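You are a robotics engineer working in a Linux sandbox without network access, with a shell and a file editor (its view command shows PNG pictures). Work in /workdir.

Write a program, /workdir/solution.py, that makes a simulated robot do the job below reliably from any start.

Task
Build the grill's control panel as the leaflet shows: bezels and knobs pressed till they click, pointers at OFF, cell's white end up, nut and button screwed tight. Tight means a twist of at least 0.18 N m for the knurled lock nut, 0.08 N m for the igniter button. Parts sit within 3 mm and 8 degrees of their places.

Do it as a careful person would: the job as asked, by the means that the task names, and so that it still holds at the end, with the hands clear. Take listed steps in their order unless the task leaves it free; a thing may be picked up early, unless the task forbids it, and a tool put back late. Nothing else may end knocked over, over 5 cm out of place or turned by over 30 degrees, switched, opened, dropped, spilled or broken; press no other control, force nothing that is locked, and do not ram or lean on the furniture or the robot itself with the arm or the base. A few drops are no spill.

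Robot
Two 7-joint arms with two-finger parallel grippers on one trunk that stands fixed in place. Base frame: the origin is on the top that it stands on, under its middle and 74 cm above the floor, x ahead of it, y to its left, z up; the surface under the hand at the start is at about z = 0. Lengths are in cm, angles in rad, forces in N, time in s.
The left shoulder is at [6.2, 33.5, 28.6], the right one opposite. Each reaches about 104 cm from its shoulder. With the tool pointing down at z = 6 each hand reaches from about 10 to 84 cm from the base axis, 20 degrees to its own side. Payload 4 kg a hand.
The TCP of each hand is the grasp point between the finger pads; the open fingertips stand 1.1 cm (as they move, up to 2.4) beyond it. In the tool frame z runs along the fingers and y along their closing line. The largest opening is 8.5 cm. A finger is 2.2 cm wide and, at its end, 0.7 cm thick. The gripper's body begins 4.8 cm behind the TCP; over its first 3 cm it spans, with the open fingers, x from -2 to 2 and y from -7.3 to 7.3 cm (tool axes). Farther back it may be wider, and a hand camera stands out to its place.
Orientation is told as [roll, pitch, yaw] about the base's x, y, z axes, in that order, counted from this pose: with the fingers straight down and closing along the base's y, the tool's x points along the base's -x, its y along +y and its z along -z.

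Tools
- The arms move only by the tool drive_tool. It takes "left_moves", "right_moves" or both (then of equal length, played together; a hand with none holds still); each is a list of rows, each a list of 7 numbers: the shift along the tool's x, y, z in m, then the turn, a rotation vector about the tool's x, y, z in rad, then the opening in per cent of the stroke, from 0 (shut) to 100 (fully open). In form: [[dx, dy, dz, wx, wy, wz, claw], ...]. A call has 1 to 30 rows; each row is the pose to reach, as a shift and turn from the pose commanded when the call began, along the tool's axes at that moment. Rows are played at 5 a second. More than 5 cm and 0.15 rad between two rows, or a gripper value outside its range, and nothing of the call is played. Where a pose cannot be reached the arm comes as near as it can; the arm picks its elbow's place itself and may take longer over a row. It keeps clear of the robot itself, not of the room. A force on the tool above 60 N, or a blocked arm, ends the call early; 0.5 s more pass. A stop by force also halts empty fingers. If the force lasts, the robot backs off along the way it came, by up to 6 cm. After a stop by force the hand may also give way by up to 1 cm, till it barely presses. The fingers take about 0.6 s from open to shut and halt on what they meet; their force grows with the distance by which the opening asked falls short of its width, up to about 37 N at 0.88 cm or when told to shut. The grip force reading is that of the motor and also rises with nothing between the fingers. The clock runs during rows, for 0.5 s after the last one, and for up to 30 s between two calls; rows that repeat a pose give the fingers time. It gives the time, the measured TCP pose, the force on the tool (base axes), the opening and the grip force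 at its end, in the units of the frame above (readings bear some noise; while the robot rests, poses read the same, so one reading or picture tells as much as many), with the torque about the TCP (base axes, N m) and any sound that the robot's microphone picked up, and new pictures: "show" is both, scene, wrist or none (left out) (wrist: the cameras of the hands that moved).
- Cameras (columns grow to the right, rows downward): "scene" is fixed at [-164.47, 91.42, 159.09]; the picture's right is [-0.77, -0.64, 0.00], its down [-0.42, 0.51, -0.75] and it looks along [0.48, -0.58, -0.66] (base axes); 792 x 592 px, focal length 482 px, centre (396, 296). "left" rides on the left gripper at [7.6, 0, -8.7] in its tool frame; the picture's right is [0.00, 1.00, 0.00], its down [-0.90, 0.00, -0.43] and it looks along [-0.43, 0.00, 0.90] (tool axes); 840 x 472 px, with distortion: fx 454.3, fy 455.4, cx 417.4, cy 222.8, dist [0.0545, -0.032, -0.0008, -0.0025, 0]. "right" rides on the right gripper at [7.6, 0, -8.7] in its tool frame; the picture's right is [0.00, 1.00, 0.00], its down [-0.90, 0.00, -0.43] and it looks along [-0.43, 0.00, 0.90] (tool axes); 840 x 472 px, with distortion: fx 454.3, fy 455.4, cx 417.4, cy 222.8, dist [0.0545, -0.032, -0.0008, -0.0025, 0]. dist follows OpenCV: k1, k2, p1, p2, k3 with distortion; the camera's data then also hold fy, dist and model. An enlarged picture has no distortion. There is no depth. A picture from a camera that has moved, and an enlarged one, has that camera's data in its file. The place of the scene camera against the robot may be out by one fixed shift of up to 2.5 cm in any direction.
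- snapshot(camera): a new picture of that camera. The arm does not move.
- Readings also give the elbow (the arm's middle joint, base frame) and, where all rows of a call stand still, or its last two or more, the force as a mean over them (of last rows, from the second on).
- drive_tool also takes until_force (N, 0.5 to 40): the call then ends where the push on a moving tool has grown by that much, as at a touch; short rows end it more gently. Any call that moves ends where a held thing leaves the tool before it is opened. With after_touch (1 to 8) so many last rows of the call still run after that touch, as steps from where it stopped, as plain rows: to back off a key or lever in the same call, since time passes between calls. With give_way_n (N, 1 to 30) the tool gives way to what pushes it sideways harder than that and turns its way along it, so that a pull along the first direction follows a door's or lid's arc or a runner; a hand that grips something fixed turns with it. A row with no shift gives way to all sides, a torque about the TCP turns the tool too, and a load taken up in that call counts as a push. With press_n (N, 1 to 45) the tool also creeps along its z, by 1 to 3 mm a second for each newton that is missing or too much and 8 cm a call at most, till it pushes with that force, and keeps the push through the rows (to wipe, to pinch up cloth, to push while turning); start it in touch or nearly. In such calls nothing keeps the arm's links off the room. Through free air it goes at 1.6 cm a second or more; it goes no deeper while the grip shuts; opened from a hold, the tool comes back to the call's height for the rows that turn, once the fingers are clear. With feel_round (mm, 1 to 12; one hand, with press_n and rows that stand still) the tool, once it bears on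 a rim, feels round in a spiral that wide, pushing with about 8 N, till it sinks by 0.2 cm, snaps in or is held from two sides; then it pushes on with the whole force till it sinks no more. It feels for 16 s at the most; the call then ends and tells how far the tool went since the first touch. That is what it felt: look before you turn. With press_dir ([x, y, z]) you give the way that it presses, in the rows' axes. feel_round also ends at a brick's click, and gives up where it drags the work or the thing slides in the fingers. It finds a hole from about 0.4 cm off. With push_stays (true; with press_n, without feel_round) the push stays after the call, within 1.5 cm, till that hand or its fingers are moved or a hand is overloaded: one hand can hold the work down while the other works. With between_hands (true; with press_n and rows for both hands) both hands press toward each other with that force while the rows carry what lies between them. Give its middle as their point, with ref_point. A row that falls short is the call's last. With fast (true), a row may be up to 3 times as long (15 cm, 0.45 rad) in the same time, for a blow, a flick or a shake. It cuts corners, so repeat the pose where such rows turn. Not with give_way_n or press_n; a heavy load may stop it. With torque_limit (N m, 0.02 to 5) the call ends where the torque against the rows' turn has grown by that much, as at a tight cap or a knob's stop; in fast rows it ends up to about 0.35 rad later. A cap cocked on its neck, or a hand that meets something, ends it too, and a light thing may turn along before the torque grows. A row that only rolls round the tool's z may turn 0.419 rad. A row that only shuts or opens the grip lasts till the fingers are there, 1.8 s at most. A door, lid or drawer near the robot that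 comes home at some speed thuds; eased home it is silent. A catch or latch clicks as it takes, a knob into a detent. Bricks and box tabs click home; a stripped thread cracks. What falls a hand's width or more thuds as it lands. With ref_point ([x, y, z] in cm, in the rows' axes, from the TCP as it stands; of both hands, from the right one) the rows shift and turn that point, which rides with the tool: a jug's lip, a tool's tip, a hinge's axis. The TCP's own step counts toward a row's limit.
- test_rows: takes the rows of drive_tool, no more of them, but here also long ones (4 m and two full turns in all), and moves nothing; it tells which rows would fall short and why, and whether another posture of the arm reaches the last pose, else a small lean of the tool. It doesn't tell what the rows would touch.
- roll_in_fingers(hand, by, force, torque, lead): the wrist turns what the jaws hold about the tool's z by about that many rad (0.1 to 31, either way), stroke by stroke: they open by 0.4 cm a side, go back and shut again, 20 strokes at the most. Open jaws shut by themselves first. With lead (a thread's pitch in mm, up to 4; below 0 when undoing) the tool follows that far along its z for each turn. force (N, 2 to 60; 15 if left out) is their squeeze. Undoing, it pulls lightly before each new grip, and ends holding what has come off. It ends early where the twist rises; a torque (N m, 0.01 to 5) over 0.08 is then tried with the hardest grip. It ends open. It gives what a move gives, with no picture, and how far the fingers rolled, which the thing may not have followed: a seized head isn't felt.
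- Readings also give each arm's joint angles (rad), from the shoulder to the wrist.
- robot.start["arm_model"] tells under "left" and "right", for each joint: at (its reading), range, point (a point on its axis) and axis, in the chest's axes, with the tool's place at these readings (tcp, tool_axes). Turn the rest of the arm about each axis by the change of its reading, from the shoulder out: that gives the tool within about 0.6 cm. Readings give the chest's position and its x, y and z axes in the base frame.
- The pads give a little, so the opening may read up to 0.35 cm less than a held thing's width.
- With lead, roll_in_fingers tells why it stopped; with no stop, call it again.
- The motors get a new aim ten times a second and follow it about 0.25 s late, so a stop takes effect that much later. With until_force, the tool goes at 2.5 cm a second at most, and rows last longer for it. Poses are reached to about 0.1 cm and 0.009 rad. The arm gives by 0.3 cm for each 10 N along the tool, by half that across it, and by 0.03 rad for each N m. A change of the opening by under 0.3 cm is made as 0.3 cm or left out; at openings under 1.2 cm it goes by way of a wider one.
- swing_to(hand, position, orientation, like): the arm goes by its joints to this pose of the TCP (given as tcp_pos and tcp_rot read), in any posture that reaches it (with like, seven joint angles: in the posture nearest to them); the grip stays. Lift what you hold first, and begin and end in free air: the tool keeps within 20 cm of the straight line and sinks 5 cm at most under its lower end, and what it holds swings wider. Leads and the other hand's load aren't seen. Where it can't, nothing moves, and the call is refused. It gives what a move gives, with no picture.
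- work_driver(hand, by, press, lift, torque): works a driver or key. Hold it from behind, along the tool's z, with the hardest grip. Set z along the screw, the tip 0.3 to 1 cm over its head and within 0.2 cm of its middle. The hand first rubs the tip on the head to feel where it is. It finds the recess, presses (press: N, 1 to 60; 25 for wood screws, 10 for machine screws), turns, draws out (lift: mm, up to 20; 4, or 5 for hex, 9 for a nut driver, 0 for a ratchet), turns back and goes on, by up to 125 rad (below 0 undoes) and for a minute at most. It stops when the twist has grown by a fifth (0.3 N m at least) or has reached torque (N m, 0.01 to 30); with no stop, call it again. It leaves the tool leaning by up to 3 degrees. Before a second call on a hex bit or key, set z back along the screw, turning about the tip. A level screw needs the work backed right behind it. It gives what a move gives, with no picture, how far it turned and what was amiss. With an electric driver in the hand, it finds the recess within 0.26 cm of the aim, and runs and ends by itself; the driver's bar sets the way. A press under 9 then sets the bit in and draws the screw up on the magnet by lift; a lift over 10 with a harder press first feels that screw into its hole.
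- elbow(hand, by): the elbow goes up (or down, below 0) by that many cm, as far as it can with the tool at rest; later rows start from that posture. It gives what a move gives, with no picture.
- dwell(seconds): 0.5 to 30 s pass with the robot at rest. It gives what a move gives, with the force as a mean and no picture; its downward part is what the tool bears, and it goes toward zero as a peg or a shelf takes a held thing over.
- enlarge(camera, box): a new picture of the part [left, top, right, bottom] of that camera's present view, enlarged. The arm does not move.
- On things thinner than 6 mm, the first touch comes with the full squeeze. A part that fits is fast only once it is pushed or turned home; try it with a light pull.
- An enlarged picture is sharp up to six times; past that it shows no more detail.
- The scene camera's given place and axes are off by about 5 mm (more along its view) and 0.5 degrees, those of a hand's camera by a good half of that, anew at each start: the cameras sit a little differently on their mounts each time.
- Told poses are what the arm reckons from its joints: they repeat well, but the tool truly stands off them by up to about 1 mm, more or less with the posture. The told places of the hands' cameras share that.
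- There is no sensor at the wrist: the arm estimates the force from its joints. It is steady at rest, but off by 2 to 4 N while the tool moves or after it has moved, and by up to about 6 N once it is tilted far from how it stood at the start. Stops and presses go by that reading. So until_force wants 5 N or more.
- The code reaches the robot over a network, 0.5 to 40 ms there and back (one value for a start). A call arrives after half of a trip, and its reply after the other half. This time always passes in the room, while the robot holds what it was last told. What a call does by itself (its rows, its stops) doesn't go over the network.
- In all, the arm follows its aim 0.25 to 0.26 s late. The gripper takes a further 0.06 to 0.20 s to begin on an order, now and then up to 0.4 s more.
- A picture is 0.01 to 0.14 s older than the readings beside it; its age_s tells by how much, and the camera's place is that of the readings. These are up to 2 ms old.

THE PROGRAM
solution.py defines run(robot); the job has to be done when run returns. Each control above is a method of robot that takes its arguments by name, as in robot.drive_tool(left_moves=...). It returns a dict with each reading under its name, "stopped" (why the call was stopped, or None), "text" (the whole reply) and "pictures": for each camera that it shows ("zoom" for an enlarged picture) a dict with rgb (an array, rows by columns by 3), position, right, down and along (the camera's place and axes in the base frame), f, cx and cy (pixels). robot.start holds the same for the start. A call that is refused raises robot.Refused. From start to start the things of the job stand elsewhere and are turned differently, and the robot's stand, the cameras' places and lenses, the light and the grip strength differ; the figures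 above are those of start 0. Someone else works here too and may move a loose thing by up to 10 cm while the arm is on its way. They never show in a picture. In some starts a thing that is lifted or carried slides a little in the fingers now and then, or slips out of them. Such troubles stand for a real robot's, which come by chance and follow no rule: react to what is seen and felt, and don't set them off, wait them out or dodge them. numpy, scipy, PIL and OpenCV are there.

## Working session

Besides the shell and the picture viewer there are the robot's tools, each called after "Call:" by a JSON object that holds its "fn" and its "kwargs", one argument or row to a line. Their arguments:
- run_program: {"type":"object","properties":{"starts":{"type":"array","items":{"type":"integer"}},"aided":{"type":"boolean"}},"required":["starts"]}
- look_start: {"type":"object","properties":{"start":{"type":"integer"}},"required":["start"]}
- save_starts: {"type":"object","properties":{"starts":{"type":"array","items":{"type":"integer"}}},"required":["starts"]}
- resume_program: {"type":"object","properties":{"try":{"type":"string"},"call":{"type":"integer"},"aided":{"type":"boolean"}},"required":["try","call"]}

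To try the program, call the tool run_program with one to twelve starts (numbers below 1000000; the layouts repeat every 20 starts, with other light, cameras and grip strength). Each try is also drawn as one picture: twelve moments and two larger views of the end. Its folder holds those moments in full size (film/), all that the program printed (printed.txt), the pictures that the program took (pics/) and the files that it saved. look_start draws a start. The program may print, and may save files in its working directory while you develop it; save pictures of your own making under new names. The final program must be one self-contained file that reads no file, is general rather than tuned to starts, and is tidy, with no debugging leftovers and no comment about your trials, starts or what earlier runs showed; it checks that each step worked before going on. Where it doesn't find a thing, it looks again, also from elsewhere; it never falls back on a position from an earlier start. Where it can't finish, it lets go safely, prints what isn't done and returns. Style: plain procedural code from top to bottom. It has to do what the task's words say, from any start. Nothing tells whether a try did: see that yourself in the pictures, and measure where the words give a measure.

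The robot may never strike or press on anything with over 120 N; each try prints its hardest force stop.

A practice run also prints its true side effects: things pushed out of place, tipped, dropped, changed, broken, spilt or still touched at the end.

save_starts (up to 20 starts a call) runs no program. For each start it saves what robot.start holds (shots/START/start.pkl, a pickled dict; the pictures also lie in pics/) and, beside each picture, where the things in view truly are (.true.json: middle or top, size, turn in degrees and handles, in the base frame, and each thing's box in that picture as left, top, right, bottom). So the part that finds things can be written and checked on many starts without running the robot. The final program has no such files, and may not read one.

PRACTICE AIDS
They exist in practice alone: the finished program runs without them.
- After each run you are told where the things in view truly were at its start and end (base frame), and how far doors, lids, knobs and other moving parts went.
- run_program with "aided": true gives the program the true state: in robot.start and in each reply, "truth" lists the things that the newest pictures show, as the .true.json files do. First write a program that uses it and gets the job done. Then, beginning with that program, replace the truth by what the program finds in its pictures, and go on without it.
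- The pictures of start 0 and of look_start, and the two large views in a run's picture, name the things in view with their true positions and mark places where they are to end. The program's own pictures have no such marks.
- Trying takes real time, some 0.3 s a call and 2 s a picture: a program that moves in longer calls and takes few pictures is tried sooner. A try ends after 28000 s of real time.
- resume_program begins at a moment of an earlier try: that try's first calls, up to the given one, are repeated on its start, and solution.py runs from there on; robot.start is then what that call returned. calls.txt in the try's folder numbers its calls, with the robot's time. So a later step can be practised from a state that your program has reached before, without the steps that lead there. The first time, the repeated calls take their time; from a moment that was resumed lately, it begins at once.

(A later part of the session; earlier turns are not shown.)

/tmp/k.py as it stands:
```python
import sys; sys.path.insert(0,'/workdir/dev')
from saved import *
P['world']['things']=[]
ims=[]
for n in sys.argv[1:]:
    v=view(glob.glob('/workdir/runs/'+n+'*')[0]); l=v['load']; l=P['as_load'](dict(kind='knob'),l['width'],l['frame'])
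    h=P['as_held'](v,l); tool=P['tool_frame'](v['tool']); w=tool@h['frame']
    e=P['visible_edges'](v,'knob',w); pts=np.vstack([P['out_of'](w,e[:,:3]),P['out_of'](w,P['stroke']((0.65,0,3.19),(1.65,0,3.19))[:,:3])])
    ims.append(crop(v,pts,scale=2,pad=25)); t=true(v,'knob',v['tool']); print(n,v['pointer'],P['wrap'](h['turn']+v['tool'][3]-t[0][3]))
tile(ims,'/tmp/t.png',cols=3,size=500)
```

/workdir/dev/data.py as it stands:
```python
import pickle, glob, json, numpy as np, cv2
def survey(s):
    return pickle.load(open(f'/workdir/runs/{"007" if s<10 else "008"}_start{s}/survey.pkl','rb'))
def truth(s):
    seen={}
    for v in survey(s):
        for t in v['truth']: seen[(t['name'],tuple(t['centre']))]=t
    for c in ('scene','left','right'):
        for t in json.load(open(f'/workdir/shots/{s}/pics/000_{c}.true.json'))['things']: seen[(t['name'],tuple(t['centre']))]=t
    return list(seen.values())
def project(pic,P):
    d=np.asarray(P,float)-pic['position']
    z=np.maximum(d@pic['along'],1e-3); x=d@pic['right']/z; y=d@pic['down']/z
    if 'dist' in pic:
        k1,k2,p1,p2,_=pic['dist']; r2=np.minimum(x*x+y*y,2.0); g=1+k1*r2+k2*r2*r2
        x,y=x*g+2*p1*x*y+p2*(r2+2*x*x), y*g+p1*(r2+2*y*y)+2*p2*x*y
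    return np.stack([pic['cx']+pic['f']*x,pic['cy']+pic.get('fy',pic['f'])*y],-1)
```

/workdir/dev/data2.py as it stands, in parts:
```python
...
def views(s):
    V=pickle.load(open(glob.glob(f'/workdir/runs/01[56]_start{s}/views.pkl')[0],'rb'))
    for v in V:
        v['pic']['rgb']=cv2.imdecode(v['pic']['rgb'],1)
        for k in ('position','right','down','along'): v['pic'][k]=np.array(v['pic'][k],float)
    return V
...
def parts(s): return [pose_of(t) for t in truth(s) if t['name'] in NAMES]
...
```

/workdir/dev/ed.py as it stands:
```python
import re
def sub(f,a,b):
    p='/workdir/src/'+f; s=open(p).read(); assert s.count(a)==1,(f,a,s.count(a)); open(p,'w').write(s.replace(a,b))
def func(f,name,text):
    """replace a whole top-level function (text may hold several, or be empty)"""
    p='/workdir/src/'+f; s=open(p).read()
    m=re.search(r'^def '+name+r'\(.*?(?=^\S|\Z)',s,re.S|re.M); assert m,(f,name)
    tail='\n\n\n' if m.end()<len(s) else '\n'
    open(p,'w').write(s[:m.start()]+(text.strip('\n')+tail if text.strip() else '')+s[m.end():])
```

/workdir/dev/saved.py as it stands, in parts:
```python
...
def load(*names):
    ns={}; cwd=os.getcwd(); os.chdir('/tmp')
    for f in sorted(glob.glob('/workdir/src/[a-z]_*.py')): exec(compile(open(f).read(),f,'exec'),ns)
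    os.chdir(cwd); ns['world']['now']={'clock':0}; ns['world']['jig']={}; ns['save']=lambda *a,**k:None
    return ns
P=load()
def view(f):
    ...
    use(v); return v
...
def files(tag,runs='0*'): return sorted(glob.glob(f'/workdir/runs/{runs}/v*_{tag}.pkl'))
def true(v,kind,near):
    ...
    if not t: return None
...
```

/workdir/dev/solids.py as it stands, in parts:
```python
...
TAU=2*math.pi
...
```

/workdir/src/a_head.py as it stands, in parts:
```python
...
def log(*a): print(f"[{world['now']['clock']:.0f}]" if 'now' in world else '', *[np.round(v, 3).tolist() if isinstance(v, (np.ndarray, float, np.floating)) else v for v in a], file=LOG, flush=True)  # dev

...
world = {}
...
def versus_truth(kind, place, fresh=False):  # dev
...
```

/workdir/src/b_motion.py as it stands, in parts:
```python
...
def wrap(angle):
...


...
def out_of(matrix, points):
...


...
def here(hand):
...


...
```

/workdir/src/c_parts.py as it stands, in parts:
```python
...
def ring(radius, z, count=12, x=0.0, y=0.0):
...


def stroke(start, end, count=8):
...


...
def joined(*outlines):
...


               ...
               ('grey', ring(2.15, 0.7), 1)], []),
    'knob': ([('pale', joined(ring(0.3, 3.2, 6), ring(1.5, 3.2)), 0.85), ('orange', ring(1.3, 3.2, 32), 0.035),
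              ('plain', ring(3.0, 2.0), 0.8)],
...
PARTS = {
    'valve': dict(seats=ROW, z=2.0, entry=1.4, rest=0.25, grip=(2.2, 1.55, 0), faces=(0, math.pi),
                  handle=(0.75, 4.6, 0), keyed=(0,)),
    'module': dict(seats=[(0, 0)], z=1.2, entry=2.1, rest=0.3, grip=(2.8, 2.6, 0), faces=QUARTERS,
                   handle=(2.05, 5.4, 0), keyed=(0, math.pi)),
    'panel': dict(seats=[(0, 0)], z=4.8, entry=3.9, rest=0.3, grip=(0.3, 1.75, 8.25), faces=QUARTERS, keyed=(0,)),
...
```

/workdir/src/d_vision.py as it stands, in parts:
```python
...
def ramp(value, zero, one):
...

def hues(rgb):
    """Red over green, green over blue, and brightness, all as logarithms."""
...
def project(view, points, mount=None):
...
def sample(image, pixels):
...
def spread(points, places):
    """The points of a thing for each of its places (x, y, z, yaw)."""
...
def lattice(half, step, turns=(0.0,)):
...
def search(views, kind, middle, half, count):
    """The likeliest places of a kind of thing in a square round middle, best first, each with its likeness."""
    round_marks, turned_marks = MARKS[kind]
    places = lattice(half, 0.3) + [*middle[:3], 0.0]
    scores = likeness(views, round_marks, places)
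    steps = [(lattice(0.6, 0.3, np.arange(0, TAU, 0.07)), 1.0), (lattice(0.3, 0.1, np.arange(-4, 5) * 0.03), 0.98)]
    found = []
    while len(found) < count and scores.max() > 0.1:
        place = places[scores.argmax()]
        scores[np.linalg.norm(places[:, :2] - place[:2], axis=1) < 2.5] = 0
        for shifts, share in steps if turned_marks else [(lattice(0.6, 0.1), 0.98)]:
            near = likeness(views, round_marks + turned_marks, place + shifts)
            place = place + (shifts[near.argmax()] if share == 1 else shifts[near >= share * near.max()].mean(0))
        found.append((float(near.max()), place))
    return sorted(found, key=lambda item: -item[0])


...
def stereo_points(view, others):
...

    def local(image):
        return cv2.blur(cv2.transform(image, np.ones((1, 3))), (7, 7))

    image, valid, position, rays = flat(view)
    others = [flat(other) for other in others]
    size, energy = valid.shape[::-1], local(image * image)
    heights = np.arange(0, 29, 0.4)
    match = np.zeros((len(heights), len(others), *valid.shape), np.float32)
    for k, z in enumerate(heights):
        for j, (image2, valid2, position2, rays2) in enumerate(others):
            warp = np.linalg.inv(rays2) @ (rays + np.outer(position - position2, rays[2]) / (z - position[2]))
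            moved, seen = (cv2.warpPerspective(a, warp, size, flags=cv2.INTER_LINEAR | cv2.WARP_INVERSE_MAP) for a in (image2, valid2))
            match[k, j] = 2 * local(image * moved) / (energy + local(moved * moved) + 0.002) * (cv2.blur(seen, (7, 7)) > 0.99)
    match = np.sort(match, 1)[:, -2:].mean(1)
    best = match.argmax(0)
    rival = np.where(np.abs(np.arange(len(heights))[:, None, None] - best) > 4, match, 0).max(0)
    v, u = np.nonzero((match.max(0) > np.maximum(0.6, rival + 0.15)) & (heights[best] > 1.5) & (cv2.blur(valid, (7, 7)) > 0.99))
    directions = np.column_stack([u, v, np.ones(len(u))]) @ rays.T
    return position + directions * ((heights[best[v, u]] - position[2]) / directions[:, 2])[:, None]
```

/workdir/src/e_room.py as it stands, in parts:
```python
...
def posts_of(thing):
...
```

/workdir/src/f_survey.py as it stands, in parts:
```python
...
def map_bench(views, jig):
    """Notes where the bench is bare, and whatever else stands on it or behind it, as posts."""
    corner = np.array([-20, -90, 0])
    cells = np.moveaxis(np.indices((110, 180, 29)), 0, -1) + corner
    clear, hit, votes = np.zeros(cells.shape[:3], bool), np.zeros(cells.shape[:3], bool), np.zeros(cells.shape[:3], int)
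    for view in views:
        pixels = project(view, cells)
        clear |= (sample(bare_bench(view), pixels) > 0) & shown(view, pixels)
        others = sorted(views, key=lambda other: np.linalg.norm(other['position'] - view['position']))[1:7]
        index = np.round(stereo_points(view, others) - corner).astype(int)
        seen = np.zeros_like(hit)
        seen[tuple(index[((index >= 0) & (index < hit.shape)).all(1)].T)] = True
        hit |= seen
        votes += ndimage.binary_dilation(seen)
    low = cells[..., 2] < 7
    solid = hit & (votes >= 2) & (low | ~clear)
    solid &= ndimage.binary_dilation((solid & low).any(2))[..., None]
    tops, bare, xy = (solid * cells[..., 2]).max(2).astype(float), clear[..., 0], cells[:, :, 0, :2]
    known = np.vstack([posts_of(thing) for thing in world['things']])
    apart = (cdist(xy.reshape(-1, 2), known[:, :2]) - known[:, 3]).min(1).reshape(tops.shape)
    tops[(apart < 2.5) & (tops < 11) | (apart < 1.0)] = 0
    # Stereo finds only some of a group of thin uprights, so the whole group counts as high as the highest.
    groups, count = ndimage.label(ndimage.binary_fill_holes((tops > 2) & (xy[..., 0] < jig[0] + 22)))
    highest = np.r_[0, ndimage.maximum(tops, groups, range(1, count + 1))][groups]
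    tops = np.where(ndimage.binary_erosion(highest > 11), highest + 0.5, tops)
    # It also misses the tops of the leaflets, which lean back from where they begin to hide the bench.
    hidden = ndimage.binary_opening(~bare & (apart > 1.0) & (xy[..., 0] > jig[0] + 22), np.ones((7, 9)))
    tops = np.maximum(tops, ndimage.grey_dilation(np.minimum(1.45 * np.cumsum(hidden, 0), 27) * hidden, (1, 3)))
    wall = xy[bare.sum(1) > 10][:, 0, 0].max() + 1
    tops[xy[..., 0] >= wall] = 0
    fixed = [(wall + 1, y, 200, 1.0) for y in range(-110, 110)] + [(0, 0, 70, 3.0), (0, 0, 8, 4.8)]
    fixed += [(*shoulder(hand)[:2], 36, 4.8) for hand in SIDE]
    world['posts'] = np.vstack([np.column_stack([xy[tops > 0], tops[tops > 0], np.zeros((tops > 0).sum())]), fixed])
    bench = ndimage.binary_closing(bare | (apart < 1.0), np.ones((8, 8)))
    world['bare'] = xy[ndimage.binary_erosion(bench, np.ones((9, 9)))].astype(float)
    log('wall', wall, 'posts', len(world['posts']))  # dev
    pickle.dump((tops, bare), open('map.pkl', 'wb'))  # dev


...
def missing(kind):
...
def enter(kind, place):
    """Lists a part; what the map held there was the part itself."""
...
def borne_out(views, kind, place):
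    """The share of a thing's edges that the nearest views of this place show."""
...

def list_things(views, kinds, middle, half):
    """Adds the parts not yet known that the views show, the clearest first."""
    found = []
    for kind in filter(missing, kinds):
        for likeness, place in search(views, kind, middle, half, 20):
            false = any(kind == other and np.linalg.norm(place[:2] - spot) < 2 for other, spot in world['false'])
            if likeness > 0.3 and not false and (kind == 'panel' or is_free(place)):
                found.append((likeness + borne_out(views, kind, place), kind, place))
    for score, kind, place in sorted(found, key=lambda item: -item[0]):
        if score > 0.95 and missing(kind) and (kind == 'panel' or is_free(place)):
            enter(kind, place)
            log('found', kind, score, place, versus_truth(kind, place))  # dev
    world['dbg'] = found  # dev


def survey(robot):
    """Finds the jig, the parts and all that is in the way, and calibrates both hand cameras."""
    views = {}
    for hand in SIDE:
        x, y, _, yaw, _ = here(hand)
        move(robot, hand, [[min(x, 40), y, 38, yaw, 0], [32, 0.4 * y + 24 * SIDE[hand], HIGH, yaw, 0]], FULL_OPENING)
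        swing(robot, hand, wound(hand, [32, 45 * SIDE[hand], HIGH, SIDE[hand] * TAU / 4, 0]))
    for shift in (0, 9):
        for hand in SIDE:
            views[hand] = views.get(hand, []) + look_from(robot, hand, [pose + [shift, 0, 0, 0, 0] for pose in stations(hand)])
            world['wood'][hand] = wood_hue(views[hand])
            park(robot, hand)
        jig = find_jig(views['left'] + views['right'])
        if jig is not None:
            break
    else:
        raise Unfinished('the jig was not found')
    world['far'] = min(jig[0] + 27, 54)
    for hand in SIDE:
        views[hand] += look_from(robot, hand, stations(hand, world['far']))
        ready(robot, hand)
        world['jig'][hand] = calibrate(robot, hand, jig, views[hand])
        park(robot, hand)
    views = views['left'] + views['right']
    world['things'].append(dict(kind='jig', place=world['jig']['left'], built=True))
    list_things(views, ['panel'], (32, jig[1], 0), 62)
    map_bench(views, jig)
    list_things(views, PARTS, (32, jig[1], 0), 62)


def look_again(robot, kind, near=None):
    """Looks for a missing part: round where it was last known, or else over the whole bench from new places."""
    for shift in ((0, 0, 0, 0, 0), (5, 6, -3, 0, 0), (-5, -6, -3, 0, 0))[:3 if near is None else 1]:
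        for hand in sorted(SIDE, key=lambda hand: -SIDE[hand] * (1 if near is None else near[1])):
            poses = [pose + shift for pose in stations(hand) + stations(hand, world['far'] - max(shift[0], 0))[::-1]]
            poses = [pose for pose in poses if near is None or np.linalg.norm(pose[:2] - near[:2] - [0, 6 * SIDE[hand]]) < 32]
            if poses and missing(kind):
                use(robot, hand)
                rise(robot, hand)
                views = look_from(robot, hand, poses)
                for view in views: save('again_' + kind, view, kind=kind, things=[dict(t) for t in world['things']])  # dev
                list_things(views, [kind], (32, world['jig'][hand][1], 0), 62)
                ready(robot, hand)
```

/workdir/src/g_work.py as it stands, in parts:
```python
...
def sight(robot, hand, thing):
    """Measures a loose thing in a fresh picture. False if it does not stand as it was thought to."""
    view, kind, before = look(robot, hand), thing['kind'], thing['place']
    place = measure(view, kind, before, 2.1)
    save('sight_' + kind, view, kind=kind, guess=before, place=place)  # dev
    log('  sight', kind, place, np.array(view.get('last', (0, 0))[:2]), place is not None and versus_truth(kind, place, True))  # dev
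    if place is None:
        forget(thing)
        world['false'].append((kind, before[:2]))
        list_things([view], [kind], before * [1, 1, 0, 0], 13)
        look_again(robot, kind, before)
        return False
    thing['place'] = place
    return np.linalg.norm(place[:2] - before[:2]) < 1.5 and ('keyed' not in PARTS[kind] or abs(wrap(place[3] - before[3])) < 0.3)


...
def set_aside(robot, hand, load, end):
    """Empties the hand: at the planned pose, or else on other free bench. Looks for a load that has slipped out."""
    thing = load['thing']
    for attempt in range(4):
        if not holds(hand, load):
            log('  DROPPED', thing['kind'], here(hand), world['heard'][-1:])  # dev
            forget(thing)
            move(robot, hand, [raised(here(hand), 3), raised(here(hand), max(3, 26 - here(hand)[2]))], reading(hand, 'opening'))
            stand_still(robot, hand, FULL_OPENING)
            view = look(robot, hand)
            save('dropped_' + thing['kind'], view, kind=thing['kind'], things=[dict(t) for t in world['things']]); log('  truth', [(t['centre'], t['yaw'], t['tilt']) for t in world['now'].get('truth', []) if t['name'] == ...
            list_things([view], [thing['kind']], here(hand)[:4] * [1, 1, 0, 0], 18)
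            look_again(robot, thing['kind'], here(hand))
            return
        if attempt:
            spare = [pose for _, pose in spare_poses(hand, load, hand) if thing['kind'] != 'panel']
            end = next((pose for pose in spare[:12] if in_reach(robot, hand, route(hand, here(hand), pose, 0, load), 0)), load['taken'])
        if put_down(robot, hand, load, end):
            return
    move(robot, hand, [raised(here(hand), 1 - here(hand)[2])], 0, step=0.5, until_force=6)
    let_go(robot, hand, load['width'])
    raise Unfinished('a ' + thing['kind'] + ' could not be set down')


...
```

View /tmp/t.png

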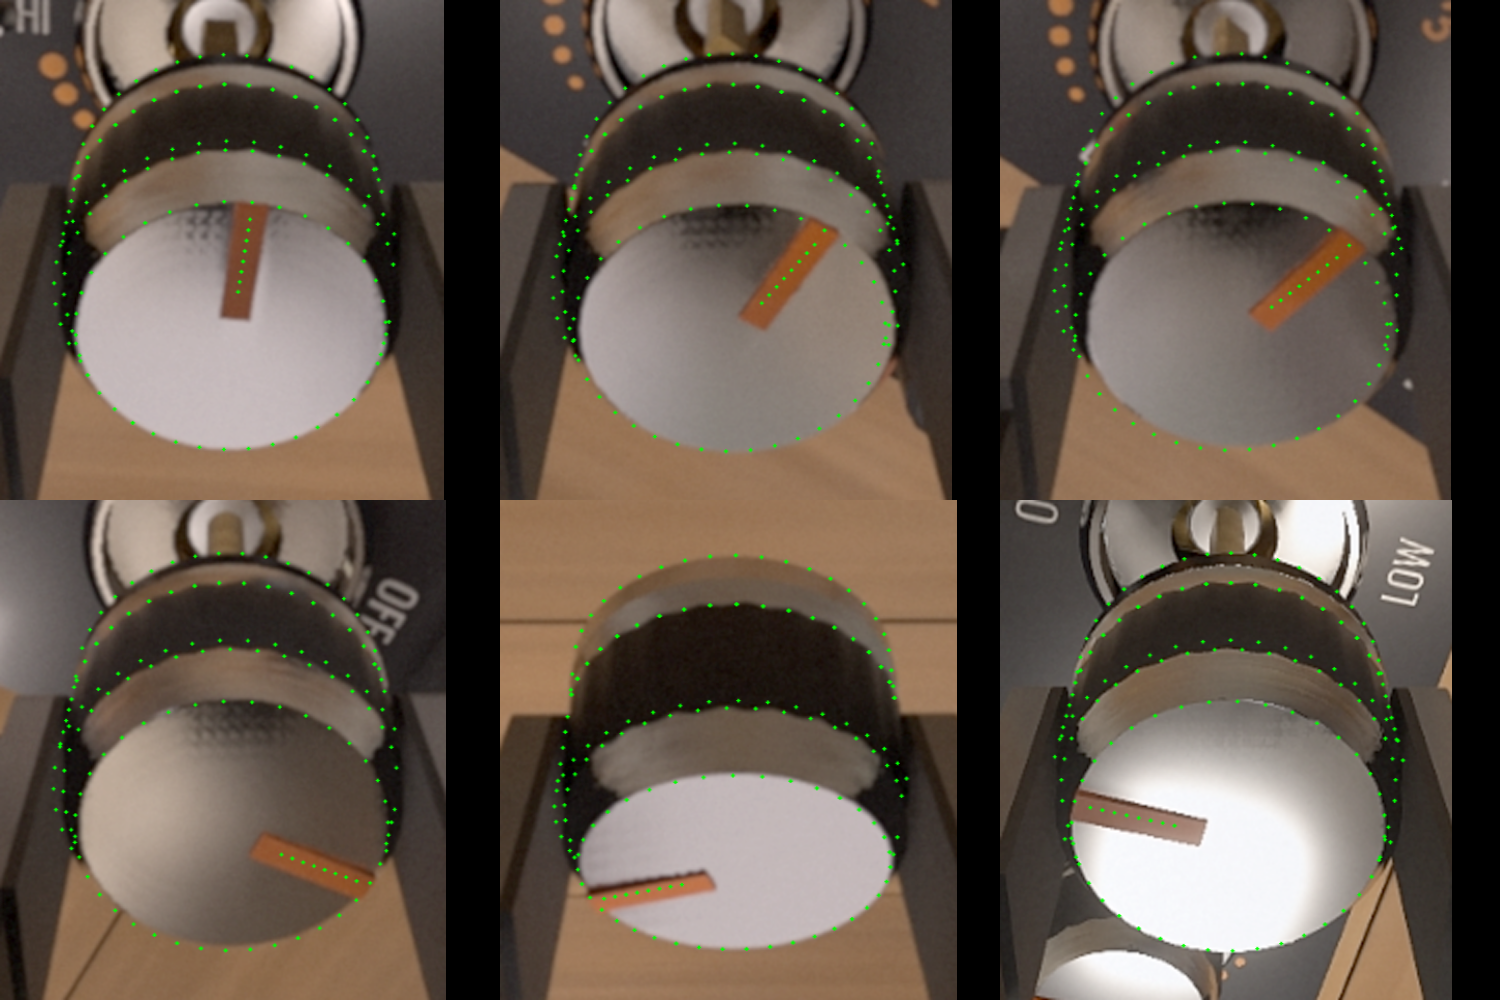

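```bash
cd /workdir && cat > /tmp/e.py <<'E'
import sys; sys.path.insert(0,'/workdir/dev')
from ed import *
func('d_vision.py','pointer_turn','''
def pointer_turn(view, where):
    """How far a knob's pointer stands from the x axis of this frame, or None if it does not show."""
    def redness(turns, sides):
        strips = joined(*[stroke((0.55, y, 3.19), (1.7, y, 3.19), 12) for y in sides])
        points = out_of(where, spread(strips, np.outer(turns, [0, 0, 0, 1])))
        return sample(1.3 * a + 0.3 * b, project(view, points)).reshape(len(turns), len(sides), 12)

    a, b, _ = np.moveaxis(hues(view['rgb']), 2, 0)
    turns, sides = np.arange(-180, 180) * TAU / 360, np.linspace(-0.4, 0.4, 41)
    contrast = redness(turns, (-0.1, 0, 0.1)).mean((1, 2)) - redness(turns, (-0.27, 0.27)).mean((1, 2))
    view['pointer'] = contrast.max()  # dev
    if contrast.max() < 0.08:
        return None
    # The pointer's own line is surer than its bearing from the knob's middle.
    turn = turns[contrast.argmax()]
    profile = redness([turn], sides)[0]
    profile -= np.linspace(profile[:4].mean(0), profile[-4:].mean(0), len(sides))
    weights = ramp(profile / np.maximum(profile.max(0), 0.05), 0.3, 0.7) + 1e-6
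    slope = np.polyfit([0, *np.linspace(0.55, 1.7, 12)], [0, *sides @ weights / weights.sum(0)], 1, w=[W0] + [1] * 12)[0]
    return wrap(turn + slope)
''')
E
python3 /tmp/e.py; cat > /tmp/k2.py <<'E'
import sys; sys.path.insert(0,'/workdir/dev')
from saved import *
P['world']['things']=[]
D=[]
for tag in ('held','sight','built'):
    R=[]
    for f in files(tag+'_knob','021*')+files(tag+'_knob','019*'):
        v=view(f); P['W0']=0.3
        if tag=='held':
            l=v['load']; F=l['frame'] if 'frame' in l else P['frame'](l['at'],P['tool_axes']([0,0,0,0,l['pitch']]).T@P['turned'](l['turn']))
            l=P['as_load'](dict(kind='knob'),l['width'],F)
            if abs(v['opening']-l['width'])>0.4: continue
            w=P['tool_frame'](v['tool'])@P['as_held'](v,l)['frame']
        else:
            g=v.get('guess',v['place']); p=P['measure'](v,'knob',g,2.1) if tag=='sight' else P['fit_place'](v,'knob',g,0.3)[1]
            if p is None: continue
            w=P['place_frame'](p)
        t=true(v,'knob',w[:3,3])
        if not t: continue
        r=[]
        for w0 in (0.01,0.3,0.6,1,100):
            P['W0']=w0; a=P['pointer_turn'](v,w); r.append(np.nan if a is None else P['wrap'](P['place_of'](w)[3]+a-t[0][3]))
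        R.append(r)
    R=np.array(R); print(tag,len(R),'sd',np.sqrt(np.nanmean(R**2,0)).round(3),'max',np.nanmax(np.abs(R),0).round(3))
E
python3 /tmp/k2.py
```

```text
held 79 sd [0.031 0.03  0.028 0.026 0.027] max [0.16  0.158 0.154 0.148 0.135]
sight 53 sd [0.011 0.01  0.01  0.01  0.017] max [0.036 0.034 0.031 0.028 0.042]
built 40 sd [0.026 0.025 0.024 0.023 0.026] max [0.076 0.072 0.064 0.058 0.085]
```

```bash
cd /workdir && sed -i "s/        R.append(r)/        R.append(r)\n        if abs(r[2])>0.035: print(f[14:],np.round(r,3),t[1])/" /tmp/k2.py && python3 /tmp/k2.py
```

```text
021_start3/v047_held_knob.pkl [0.053 0.051 0.045 0.037 0.018] 1
021_start8/v058_held_knob.pkl [-0.046 -0.043 -0.038 -0.031 -0.015] 1
021_start9/v091_held_knob.pkl [0.16  0.158 0.154 0.148 0.135] 0
021_start9/v093_held_knob.pkl [-0.046 -0.043 -0.037 -0.029 -0.01 ] 0
019_start1/v074_held_knob.pkl [-0.072 -0.068 -0.059 -0.047 -0.018] 0
019_start4/v074_held_knob.pkl [-0.063 -0.06  -0.052 -0.042 -0.019] 0
019_start6/v062_held_knob.pkl [0.049 0.047 0.042 0.036 0.023] 1
019_start8/v064_held_knob.pkl [-0.054 -0.053 -0.051 -0.048 -0.041] 0
019_start8/v065_held_knob.pkl [-0.038 -0.038 -0.04  -0.042 -0.047] 0
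019_start8/v072_held_knob.pkl [-0.057 -0.054 -0.047 -0.038 -0.017] 0
019_start8/v073_held_knob.pkl [-0.047 -0.051 -0.058 -0.069 -0.093] 1
019_start8/v079_held_knob.pkl [-0.043 -0.041 -0.036 -0.029 -0.013] 0
held 79 sd [0.031 0.03  0.028 0.026 0.027] max [0.16  0.158 0.154 0.148 0.135]
sight 53 sd [0.011 0.01  0.01  0.01  0.017] max [0.036 0.034 0.031 0.028 0.042]
019_start1/v075_built_knob.pkl [-0.044 -0.042 -0.038 -0.033 -0.022] 0
019_start7/v075_built_knob.pkl [0.059 0.058 0.056 0.053 0.045] 0
019_start7/v079_built_knob.pkl [0.076 0.072 0.064 0.053 0.027] 0
019_start8/v066_built_knob.pkl [-0.033 -0.037 -0.046 -0.058 -0.085] 0
019_start8/v070_built_knob.pkl [0.068 0.066 0.061 0.055 0.04 ] 0
019_start8/v074_built_knob.pkl [-0.048 -0.046 -0.043 -0.037 -0.025] 0
built 40 sd [0.026 0.025 0.024 0.023 0.026] max [0.076 0.072 0.064 0.058 0.085]
```

```bash
cd /workdir && sed -i "s/l=P\['as_load'\](dict(kind='knob'),l\['width'\],l\['frame'\])/l=P['as_load'](dict(kind='knob'),l['width'],l['frame'] if 'frame' in l else P['frame'](l['at'],P['tool_axes']([0,0,0,0,l['pitch']]).T@P['turned'](l['turn'])))/; s/^ims=\[\]/ims=[]; P['W0']=0.01/" /tmp/k.py && python3 /tmp/k.py 021_start9/v091 019_start1/v074 019_start8/v073 019_start4/v074 021_start3/v047 019_start8/v064; grep -n "held" runs/021_start9/log.txt | tail -6 | cut -c1-200
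```

```text
021_start9/v091 0.27963042 0.161010131116905
019_start1/v074 0.7713543 -0.069040481853329
019_start8/v073 0.9383029 -0.04790182935137155
019_start4/v074 0.9367215 -0.06001393998229165
021_start3/v047 0.6197217 0.053039713085507145
019_start8/v064 0.71833014 -0.054518418219553055
136:[1018]   held [0.03, 0.018, -0.001] 0.0 -0.0 [0.609, 0.605] truly [0.041, -0.057, 0.03] -2.566 tilt 1
145:[1052]   held [-0.033, 0.015, 0.007] 0.0 -0.021 [0.729, 0.731] truly [-0.11, 0.006, 0.058] -0.005 tilt 0
167:[1143]   held [0.037, 0.019, 0.006] 0.0 0.013 [0.722, 0.699] truly [-0.024, -0.002, 0.108] 0.019 tilt 0
178:[1188]   held [0.073, -0.005, 0.001] -0.0 0.023 [0.654, 0.659] truly [0.03, 0.03, 0.018] 0.038 tilt 0
191:[1366]   held [0.048, 0.04, 0.008] -0.0 0.114 [0.664, 0.687] truly [-0.077, -0.025, 0.09] -0.016 tilt 0
196:[1408]   held [0.013, 0.022, -0.004] 0.0 -0.005 [0.718, 0.725] truly [0.093, -0.035, 0.008] -0.007 tilt 0
```

View /tmp/t.png

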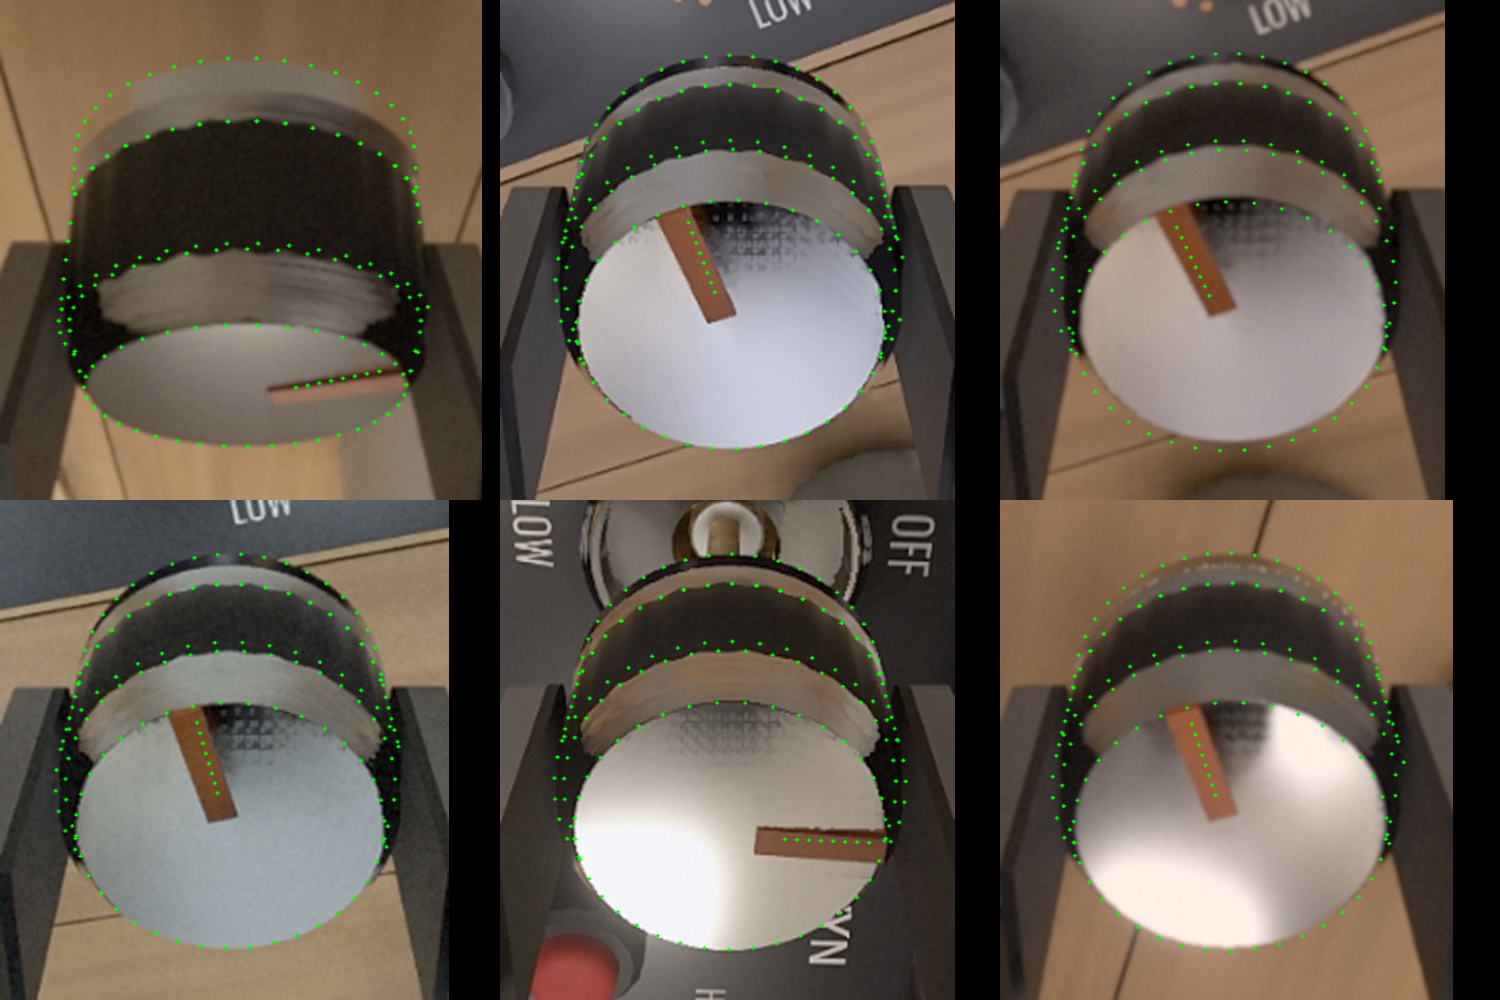

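```bash
cd /workdir && cat > /tmp/e.py <<'E'
import sys; sys.path.insert(0,'/workdir/dev')
from ed import *
func('d_vision.py','pointer_turn','''
def pointer_turn(view, where):
    """How far a knob's pointer stands from the x axis of this frame, or None if it does not show."""
    def along(image, turns, sides):
        strips = joined(*[stroke((0.55, y, 3.2), (1.7, y, 3.2), 12) for y in sides])
        values = sample(image, project(view, out_of(where, spread(strips, np.outer(turns, [0, 0, 0, 1])))))
        return values.reshape(len(turns), len(sides), 12, -1)

    turns, sides, redness = np.arange(-180, 180) * TAU / 360, np.linspace(-0.4, 0.4, 41), hues(view['rgb']) @ np.float32([1.3, 0.3, 0])
    contrast = along(redness, turns, (-0.1, 0, 0.1)).mean((1, 2, 3)) - along(redness, turns, (-0.27, 0.27)).mean((1, 2, 3))
    view['pointer'] = contrast.max()  # dev
    if contrast.max() < 0.08:
        return None
    # The pointer's own line is surer than its bearing from the knob's middle.
    turn = turns[contrast.argmax()]
    rgb = along(cv2.GaussianBlur(view['rgb'].astype(np.float32), (0, 0), 0.7), [turn], sides)[0]
    profile = rgb / rgb[np.abs(sides) > 0.3].mean((0, 1)) @ [1, -0.6, -0.4]
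    weights = ramp(profile / np.maximum(profile.max(0), 0.02), 0.35, 0.65) + 1e-6
    slope = np.polyfit([0, *np.linspace(0.55, 1.7, 12)], [0, *sides @ weights / weights.sum(0)], 1, w=[W0] + [1] * 12)[0]
    return wrap(turn + slope)
''')
E
python3 /tmp/e.py; python3 /tmp/k2.py
```

```text
021_start3/v047_held_knob.pkl [0.047 0.045 0.039 0.031 0.014] 1
021_start9/v091_held_knob.pkl [0.136 0.129 0.113 0.091 0.041] 0
019_start1/v070_held_knob.pkl [ 0.056  0.051  0.04   0.026 -0.008] 1
019_start6/v062_held_knob.pkl [0.056 0.054 0.048 0.042 0.026] 1
019_start8/v073_held_knob.pkl [-0.021 -0.026 -0.036 -0.05  -0.083] 1
019_start8/v079_held_knob.pkl [-0.042 -0.04  -0.035 -0.029 -0.013] 0
held 79 sd [0.024 0.023 0.021 0.019 0.022] max [0.136 0.129 0.113 0.091 0.083]
sight 53 sd [0.007 0.007 0.007 0.01  0.018] max [0.023 0.022 0.018 0.024 0.044]
built 40 sd [0.01  0.009 0.009 0.012 0.024] max [0.022 0.022 0.021 0.03  0.087]
```

```bash
cd /workdir && sed -i 's/w=\[W0\] + \[1\] \* 12/w=[0.8] + [1] * 12/' src/d_vision.py && cat runs/021_start5/printed.txt | tail -5; tail -3 runs/021_start5/calls.txt; cat runs/021_start5/log.txt | cut -c1-150; ls -la --time-style=full-iso runs/021_start5 runs/021_start8/map.pkl runs/021_start3/map.pkl| head -20; free -m; cat /sys/fs/cgroup/memory.max /sys/fs/cgroup/memory.events 2>/dev/null
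```

```text
96 140.6 s snapshot
97 143.3 s drive_tool
98 151.0 s swing_to
[47] jig [(0.96, [26.76, 3.84, 0.0, 0.0]), (0.57, [-4.26, 9.22, 0.0, 0.15])]
[91] calibrated left 27 median miss 0.013 [-0.249, -0.025, -0.179] [-5.41, -1.681, -0.161] [27.019, 4.105, 0.0, -0.001]
[141] calibrated right 24 median miss 0.019 [-0.064, 0.102, -0.183] [-5.49, -0.828, 3.562] [27.066, 4.076, 0.0, -0.001]
[151] found panel 1.708 [42.341, 5.095, 0.0, 0.035] ERR [-0.16, 0.2, -0.05, 0.0] tilt 0
-rw-r--r-- 1 agent agent 178435 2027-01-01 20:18:47.350241234 +0000 runs/021_start3/map.pkl
-rw-r--r-- 1 agent agent 178435 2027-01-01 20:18:41.626241205 +0000 runs/021_start8/map.pkl

runs/021_start5:
total 1580
drwxr-xr-x  4 agent agent    4096 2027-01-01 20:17:58.124167183 +0000 .
drwxr-xr-x 66 agent agent    4096 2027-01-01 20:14:39.512157688 +0000 ..
-rw-r--r--  1 agent agent    1956 1970-01-01 00:00:00.000000000 +0000 calls.txt
drwxr-xr-x  2 agent agent    4096 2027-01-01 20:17:57.156167137 +0000 film
-rw-r--r--  1 agent agent 1518152 1970-01-01 00:00:00.000000000 +0000 film.png
-rw-r--r--  1 agent agent     405 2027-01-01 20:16:50.256163939 +0000 log.txt
drwxr-xr-x  2 agent agent    4096 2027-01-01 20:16:24.801452030 +0000 pics
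-rw-r--r--  1 agent agent       0 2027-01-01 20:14:17.361949491 +0000 printed.txt
-rw-r--r--  1 agent agent   73335 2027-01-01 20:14:17.100058041 +0000 solution.py
               total        used        free      shared  buff/cache   available
Mem:            3984         345        3451          13         416        3639
Swap:              0           0           0
```

```bash
cd /workdir && ls runs/021_start9/pics | head -12; ls runs/021_start9/pics | wc -l; cat runs/021_start9/pics/$(ls runs/021_start9/pics | grep json | sed -n 5p); cat dev/data2.py; ls shots; du -sh runs; df -h . | tail -1
```

```text
000_left.json
000_left.png
000_right.json
000_right.png
000_scene.json
000_scene.png
008_left.json
008_left.png
010_left.json
010_left.png
013_left.json
013_left.png
258
{"position": [20.09, 47.37, 50.52], "right": [-1.0, -0.0022, -0.0013], "down": [-0.0025, 0.9897, 0.1437], "along": [0.001, 0.1437, -0.9897], "f": 454.3, "cx": 417.4, "cy": 222.8, "fy": 455.4, "dist": [0.0545, -0.032, -0.0008, -0.0025, 0], "model": "radial", "age_s": 0.043}import pickle, glob, json, numpy as np, cv2, sys, os
sys.path.insert(0,'/workdir/dev')
import data
STARTS=[14,17,21,22,25,27,29,30,32,36]
def views(s):
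    V=pickle.load(open(glob.glob(f'/workdir/runs/01[56]_start{s}/views.pkl')[0],'rb'))
    for v in V:
        v['pic']['rgb']=cv2.imdecode(v['pic']['rgb'],1)
        for k in ('position','right','down','along'): v['pic'][k]=np.array(v['pic'][k],float)
    return V
_T={}
def truth(s):
    if s%20 in _T: return _T[s%20]
    f=f'/tmp/truth{s%20}.json'
    if not os.path.exists(f):
        seen=data.truth(s%20)
        for g in glob.glob('/workdir/runs/01[56]_start*/views.pkl'):
            if int(g.split('start')[1].split('/')[0])%20==s%20:
                for v in pickle.load(open(g,'rb')): seen+=v['truth']
        out=[]
        for t in seen:
            if not any(t['name']==u['name'] and np.hypot(*(np.array(t['centre'])-u['centre'])[:2])<1 for u in out): out.append(t)
        json.dump(out,open(f,'w'))
    _T[s%20]=json.load(open(f)); return _T[s%20]
NAMES={'gas valve':'valve','igniter module':'module','igniter cell':'cell','knurled lock nut':'nut','igniter button':'button','knob bezel':'bezel','control knob':'knob','control panel':'panel'}
def pose_of(t):
    k=NAMES.get(t['name']); x,y,z=t['centre']; a=np.radians(t['yaw'])
    if k in('valve','knob','panel'): a+=np.pi/2
    if k=='module': a+=np.pi/2
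    if k=='valve': x-=1.2*np.cos(a); y-=1.2*np.sin(a)
    return k,x,y,a
def parts(s): return [pose_of(t) for t in truth(s) if t['name'] in NAMES]
def load(*names):
    ns={}; os.chdir('/tmp')
    for n in names: exec(compile(open(f'/workdir/src/{n}.py').read(),n,'exec'),ns)
    return ns
0
1
10
11
12
13
14
15
16
17
18
19
2
3
4
5
6
7
8
9
3.4G	runs
/dev/vda        252G  4.9G   77G   7% /
```

```bash
cd /workdir && grep -n -B6 -A4 "DROP\|left the tool" runs/019_start3/log.txt | cut -c1-200 | head -40; grep -l "DROP" runs/*/log.txt; grep -n "thud" runs/*/log.txt | cut -c1-160 | head; grep -n "SLID" runs/*/log.txt | cut -c1-100
```

```text
32-[213] choose valve (2.9, 8.5) left at [16.425, 5.162, 0.0, 3.532] yaw 6.674 pitch 0 w 2.2 cost 0.669  end [30.031, 2.474, 6.027, 3.142, 0.0]
33-[218]   sight valve [16.536, 5.293, 0.0, 3.517] [0.988, 0.55] ERR [0.12, 0.06, 0.0, 0.01] tilt 0
34-[226]   grip 2.2 37.4 [0.004, 0.007, -0.087, -0.008, -0.003] [-0.1, -0.2, -0.8]
35-[228]   truly held [0.171, 0.056, -0.138] turn -0.01 tilt 0
36-[228]   as held [-0.281, -0.047, 0.215, 0.072, -0.001] 0.813 opening 2.2
37-[232] heard: thud
38:[232]   STOP left stopped in row 18 (left hand): the held thing left the tool; the commanded pose is now the [23.49, 3.08, 14.11, 2.311, -0.005] [26.532, 2.563, 14.2, 3.027, -0.0]
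39-[232]   TROUBLE False [23.49, 3.08, 14.11, 2.311, -0.005] []
40-[233]   truth [([18.5, -16.1, 3.2], 108.0, 0), ([13.9, 12.6, 3.2], -54.0, 0), ([31.2, 12.5, 5.2], -90.0, 0), ([7.1, -2.2, 1.1], -75.0, 90)]
41-[269] found valve 0.635 [8.875, -2.211, 0.0, 1.67] ERR [2.93, 0.3, 2.1, 1.41] tilt 90
42-[288] choose valve (2.9, 8.5) left at [19.66, -15.782, 0.0, 3.411] yaw 6.553 pitch 0 w 2.2 cost 1.287  end [30.031, 2.474, 6.027, 3.142, 0.0]
runs/019_start3/log.txt:37:[232] heard: thud
runs/020_start8/log.txt:40:[310] heard: thud
runs/021_start3/log.txt:32:[242]   SLID
```

```bash
cd /workdir
cat > /tmp/e.py <<'E'
import sys; sys.path.insert(0,'/workdir/dev')
from ed import *
# memory
sub('d_vision.py',"""    scores = likeness(views, round_marks, places)
    steps = [(lattice(0.6, 0.3, np.arange(0, TAU, 0.07)), 1.0), (lattice(0.3, 0.1, np.arange(-4, 5) * 0.03), 0.98)]""",
"""    scores = np.concatenate([likeness(views, round_marks, some) for some in np.array_split(places, len(places) // 20000 + 1)])
    steps = [(lattice(0.9, 0.3, np.arange(0, TAU, 0.07)), 1.0), (lattice(0.3, 0.1, np.arange(-4, 5) * 0.03), 0.98)]""")
sub('d_vision.py',"""    match = np.zeros((len(heights), len(others), *valid.shape), np.float32)
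    for k, z in enumerate(heights):
        for j, (image2, valid2, position2, rays2) in enumerate(others):
""","""    match = np.zeros((len(heights), *valid.shape), np.float32)
    for k, z in enumerate(heights):
        alike = []
        for image2, valid2, position2, rays2 in others:
""")
sub('d_vision.py',"""            match[k, j] = 2 * local(image * moved) / (energy + local(moved * moved) + 0.002) * (cv2.blur(seen, (7, 7)) > 0.99)
    match = np.sort(match, 1)[:, -2:].mean(1)
""","""            alike.append(2 * local(image * moved) / (energy + local(moved * moved) + 0.002) * (cv2.blur(seen, (7, 7)) > 0.99))
        match[k] = np.sort(alike, 0)[-2:].mean(0)
""")
sub('f_survey.py',"""        pixels = project(view, cells)
""","""        pixels = np.array([project(view, row) for row in cells], np.float32)
""")
sub('f_survey.py',"""    known = np.vstack([posts_of(thing) for thing in world['things']])
    apart = (cdist(xy.reshape(-1, 2), known[:, :2]) - known[:, 3]).min(1).reshape(tops.shape)
""","""    known = np.vstack([posts_of(thing) for thing in world['things']])
    apart = np.array([(cdist(row, known[:, :2]) - known[:, 3]).min(1) for row in xy])
""")
E
python3 /tmp/e.py
cat > dev/sv.py <<'E'
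"""survey views of a full run, from its pics folder and log"""
import sys; sys.path.insert(0,'/workdir/dev')
from saved import P,np,cv2,glob
import json,re,data2
from scipy.spatial.transform import Rotation as Rot
CAM=np.column_stack([[0,1,0],[-0.9,0,-0.43],[-0.43,0,0.9]]); CAM=CAM/np.linalg.norm(CAM,axis=0)
def pic_view(f,opening=8.5):
    d=json.load(open(f)); d['rgb']=np.ascontiguousarray(cv2.imread(f[:-4]+'png')[...,::-1]); hand=f.split('_')[-1][:-5]
    A=np.column_stack([d['right'],d['down'],d['along']])@CAM.T; r,p,y=Rot.from_matrix(A*[-1,1,-1]).as_euler('xyz')
    return P['as_view'](d,hand,np.array([*(d['position']-A@[7.6,0,-8.7]),y,p,r]),opening)
def survey(run):
    F=[f for f in sorted(glob.glob(f'/workdir/runs/{run}/pics/*.json')) if not f.split('/')[-1].startswith('000')][:32]
    V=[v for v in map(pic_view,F) if v['tool'][2]>30][:20]
    W=P['world']; W['mount']={}; W['jig']={}
    for l in open(f'/workdir/runs/{run}/log.txt'):
        if 'calibrated' in l:
            a,b,j=[json.loads(x) for x in re.findall(r'\[[^\[\]]*,[^\[\]]*\]',l)]; h=l.split()[2]; W['mount'][h]=np.r_[a,np.array(b)/1000]; W['jig'][h]=np.array(j)
    W['wood']={h:P['wood_hue']([v for v in V if v['hand']==h][:5]) for h in P['SIDE']}
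    W['shoulders']={'left':np.array([6.2,33.5,28.6]),'right':np.array([6.2,-33.5,28.6])}
    W.update(things=[dict(kind='jig',place=W['jig']['left'],built=True)],posts=np.zeros((0,4)),false=[],tried=[],working=None)
    return V,data2.parts(int(run.split('start')[1]))
E
cat > /tmp/e.py <<'E'
import sys; sys.path.insert(0,'/workdir/dev')
from ed import *
func('f_survey.py','list_things','''
def candidates(views, kinds, middle, half):
    """Where the views may show parts of these kinds that are not yet known, each with a score, the clearest first."""
    found = []
    for kind in filter(missing, kinds):
        for likeness, place in search(views, kind, middle, half, 20):
            if likeness > 0.3 and is_free(kind, place):
                share = borne_out(views, kind, place)
                found.append((likeness + share + min(0, 3 * (share - 0.4)), kind, place))
    return sorted(found, key=lambda item: -item[0])


def list_things(found, least=0.9):
    """Lists the candidates that score this much, as far as parts are missing."""
    for score, kind, place in found:
        if score > least and missing(kind) and is_free(kind, place):
            enter(kind, place)
            log('found', kind, score, place, versus_truth(kind, place))  # dev


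def take_stock(views):
    """Lists the parts and maps the rest; a doubtful part counts only if the map leaves room for it."""
    jig = world['jig']['left']
    list_things(candidates(views, ['panel'], (32, jig[1], 0), 62))
    found = candidates(views, PARTS, (32, jig[1], 0), 62)
    world['dbg'] = found  # dev
    list_things(found, 1.35)
    map_bench(views, jig)
    list_things(found)
''')
func('f_survey.py','is_free','''
def is_free(kind, place):
    """Whether a part could stand there: on the bench, where nothing else is known and it was not sought in vain."""
    if any(kind == other and np.linalg.norm(place[:2] - spot) < 2 for other, spot in world['false']):
        return False
    if 'bench' in world and np.linalg.norm(world['bench'] - place[:2], axis=1).min() > 1.5:
        return False
    taken = np.vstack([posts_of(thing) for thing in world['things']] + [world['posts'][world['posts'][:, 2] > 9]])
    return kind == 'panel' or (np.linalg.norm(taken[:, :2] - place[:2], axis=1) > np.maximum(taken[:, 3] + 0.3, 0.8)).all()
''')
sub('f_survey.py',"""    views = views['left'] + views['right']
    world['things'].append(dict(kind='jig', place=world['jig']['left'], built=True))
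    list_things(views, ['panel'], (32, jig[1], 0), 62)
    map_bench(views, jig)
    list_things(views, PARTS, (32, jig[1], 0), 62)
""","""    world['things'].append(dict(kind='jig', place=world['jig']['left'], built=True))
    take_stock(views['left'] + views['right'])
""")
sub('f_survey.py',"list_things(views, [kind], (32, world['jig'][hand][1], 0), 62)","list_things(candidates(views, [kind], (32, world['jig'][hand][1], 0), 62))")
sub('g_work.py',"list_things([view], [kind], before * [1, 1, 0, 0], 13)","list_things(candidates([view], [kind], before * [1, 1, 0, 0], 13))")
sub('g_work.py',"list_things([view], [thing['kind']], here(hand)[:4] * [1, 1, 0, 0], 18)","list_things(candidates([view], [thing['kind']], here(hand)[:4] * [1, 1, 0, 0], 18))")
sub('f_survey.py',"""    bench = ndimage.binary_closing(bare | (apart < 1.0), np.ones((8, 8)))
    world['bare'] = xy[ndimage.binary_erosion(bench, np.ones((9, 9)))].astype(float)
""","""    free = ndimage.binary_closing(bare | (apart < 1.0), np.ones((8, 8)))
    world['bare'] = xy[ndimage.binary_erosion(free, np.ones((9, 9)))].astype(float)
    world['bench'] = xy[ndimage.binary_closing(np.pad(free, 9), np.ones((15, 15)))[9:-9, 9:-9]].astype(float)
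""")
sub('c_parts.py',"joined(ring(0.3, 3.2, 6), ring(1.5, 3.2)), 0.85)","joined(ring(0.3, 3.2, 6), ring(1.5, 3.2)), 0.65)")
E
python3 /tmp/e.py
cat > dev/t_stock.py <<'E'
import sys,time,resource,pickle,shutil,os; sys.path.insert(0,'/workdir/dev')
from sv import *
os.chdir('/tmp'); P['log']=lambda *a:None
for run in sys.argv[1:]:
    V,T=survey(run); W=P['world']; W.pop('bench',0); t=time.time(); P['take_stock'](V); shutil.copy('map.pkl',f'/tmp/map_{run}.pkl')
    ok=lambda k,p: any(q[0]==k and np.hypot(*(p[:2]-q[1:3]))<1.2 for q in T)
    print(run,'%.0fs'%(time.time()-t),resource.getrusage(0).ru_maxrss//1024,'MB',len(W['things'])-1,'wrong',[(t['kind'],t['place'][:2].round()) for t in W['things'][2:] if not ok(t['kind'],t['place'])],'low true',sorted((round(float(f[0]),2),f[1]) for f in W['dbg'] if ok(*f[1:]))[:2],'high false',sorted((round(float(f[0]),2),f[1]) for f in W['dbg'] if not ok(*f[1:]))[-2:],flush=True)
    pickle.dump({k:v for k,v in W.items() if k!='now'},open(f'/tmp/world_{run}.pkl','wb'))
E
export OMP_NUM_THREADS=1 OPENBLAS_NUM_THREADS=1; (python3 dev/t_stock.py 021_start{1,2,3,5} 019_start{4,6} > /tmp/a.txt 2>&1 &  python3 dev/t_stock.py 021_start{8,9,14,17} 019_start{7,1} > /tmp/b.txt 2>&1; wait); cat /tmp/a.txt /tmp/b.txt
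```

```text
021_start1 38s 421 MB 17 wrong [] low true [(1.44, 'valve'), (1.49, 'valve')] high false [(0.73, 'nut'), (0.91, 'nut')]
021_start2 39s 421 MB 17 wrong [] low true [(1.35, 'knob'), (1.43, 'knob')] high false [(0.81, 'nut'), (0.92, 'nut')]
021_start3 42s 428 MB 17 wrong [] low true [(0.31, 'valve'), (1.5, 'valve')] high false [(0.88, 'cell'), (0.95, 'nut')]
021_start5 42s 428 MB 17 wrong [] low true [(1.12, 'knob'), (1.32, 'bezel')] high false [(0.66, 'nut'), (0.97, 'nut')]
019_start4 43s 431 MB 17 wrong [] low true [(0.57, 'valve'), (1.41, 'valve')] high false [(0.89, 'nut'), (1.09, 'nut')]
019_start6 42s 433 MB 17 wrong [] low true [(1.35, 'valve'), (1.4, 'valve')] high false [(0.29, 'nut'), (0.9, 'nut')]
021_start8 39s 421 MB 17 wrong [] low true [(0.3, 'valve'), (1.37, 'bezel')] high false [(0.71, 'knob'), (0.79, 'nut')]
021_start9 41s 424 MB 16 wrong [] low true [(1.38, 'valve'), (1.44, 'valve')] high false [(0.88, 'nut'), (0.91, 'nut')]
021_start14 43s 424 MB 17 wrong [] low true [(1.47, 'valve'), (1.47, 'valve')] high false [(0.67, 'nut'), (0.83, 'nut')]
021_start17 48s 424 MB 17 wrong [] low true [(1.4, 'knob'), (1.47, 'bezel')] high false [(0.51, 'valve'), (0.63, 'nut')]
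019_start7 42s 437 MB 17 wrong [] low true [(0.98, 'valve'), (1.24, 'cell')] high false [(0.65, 'nut'), (0.88, 'nut')]
019_start1 41s 437 MB 17 wrong [] low true [(1.47, 'valve'), (1.49, 'valve')] high false [(0.65, 'nut'), (0.75, 'nut')]
```

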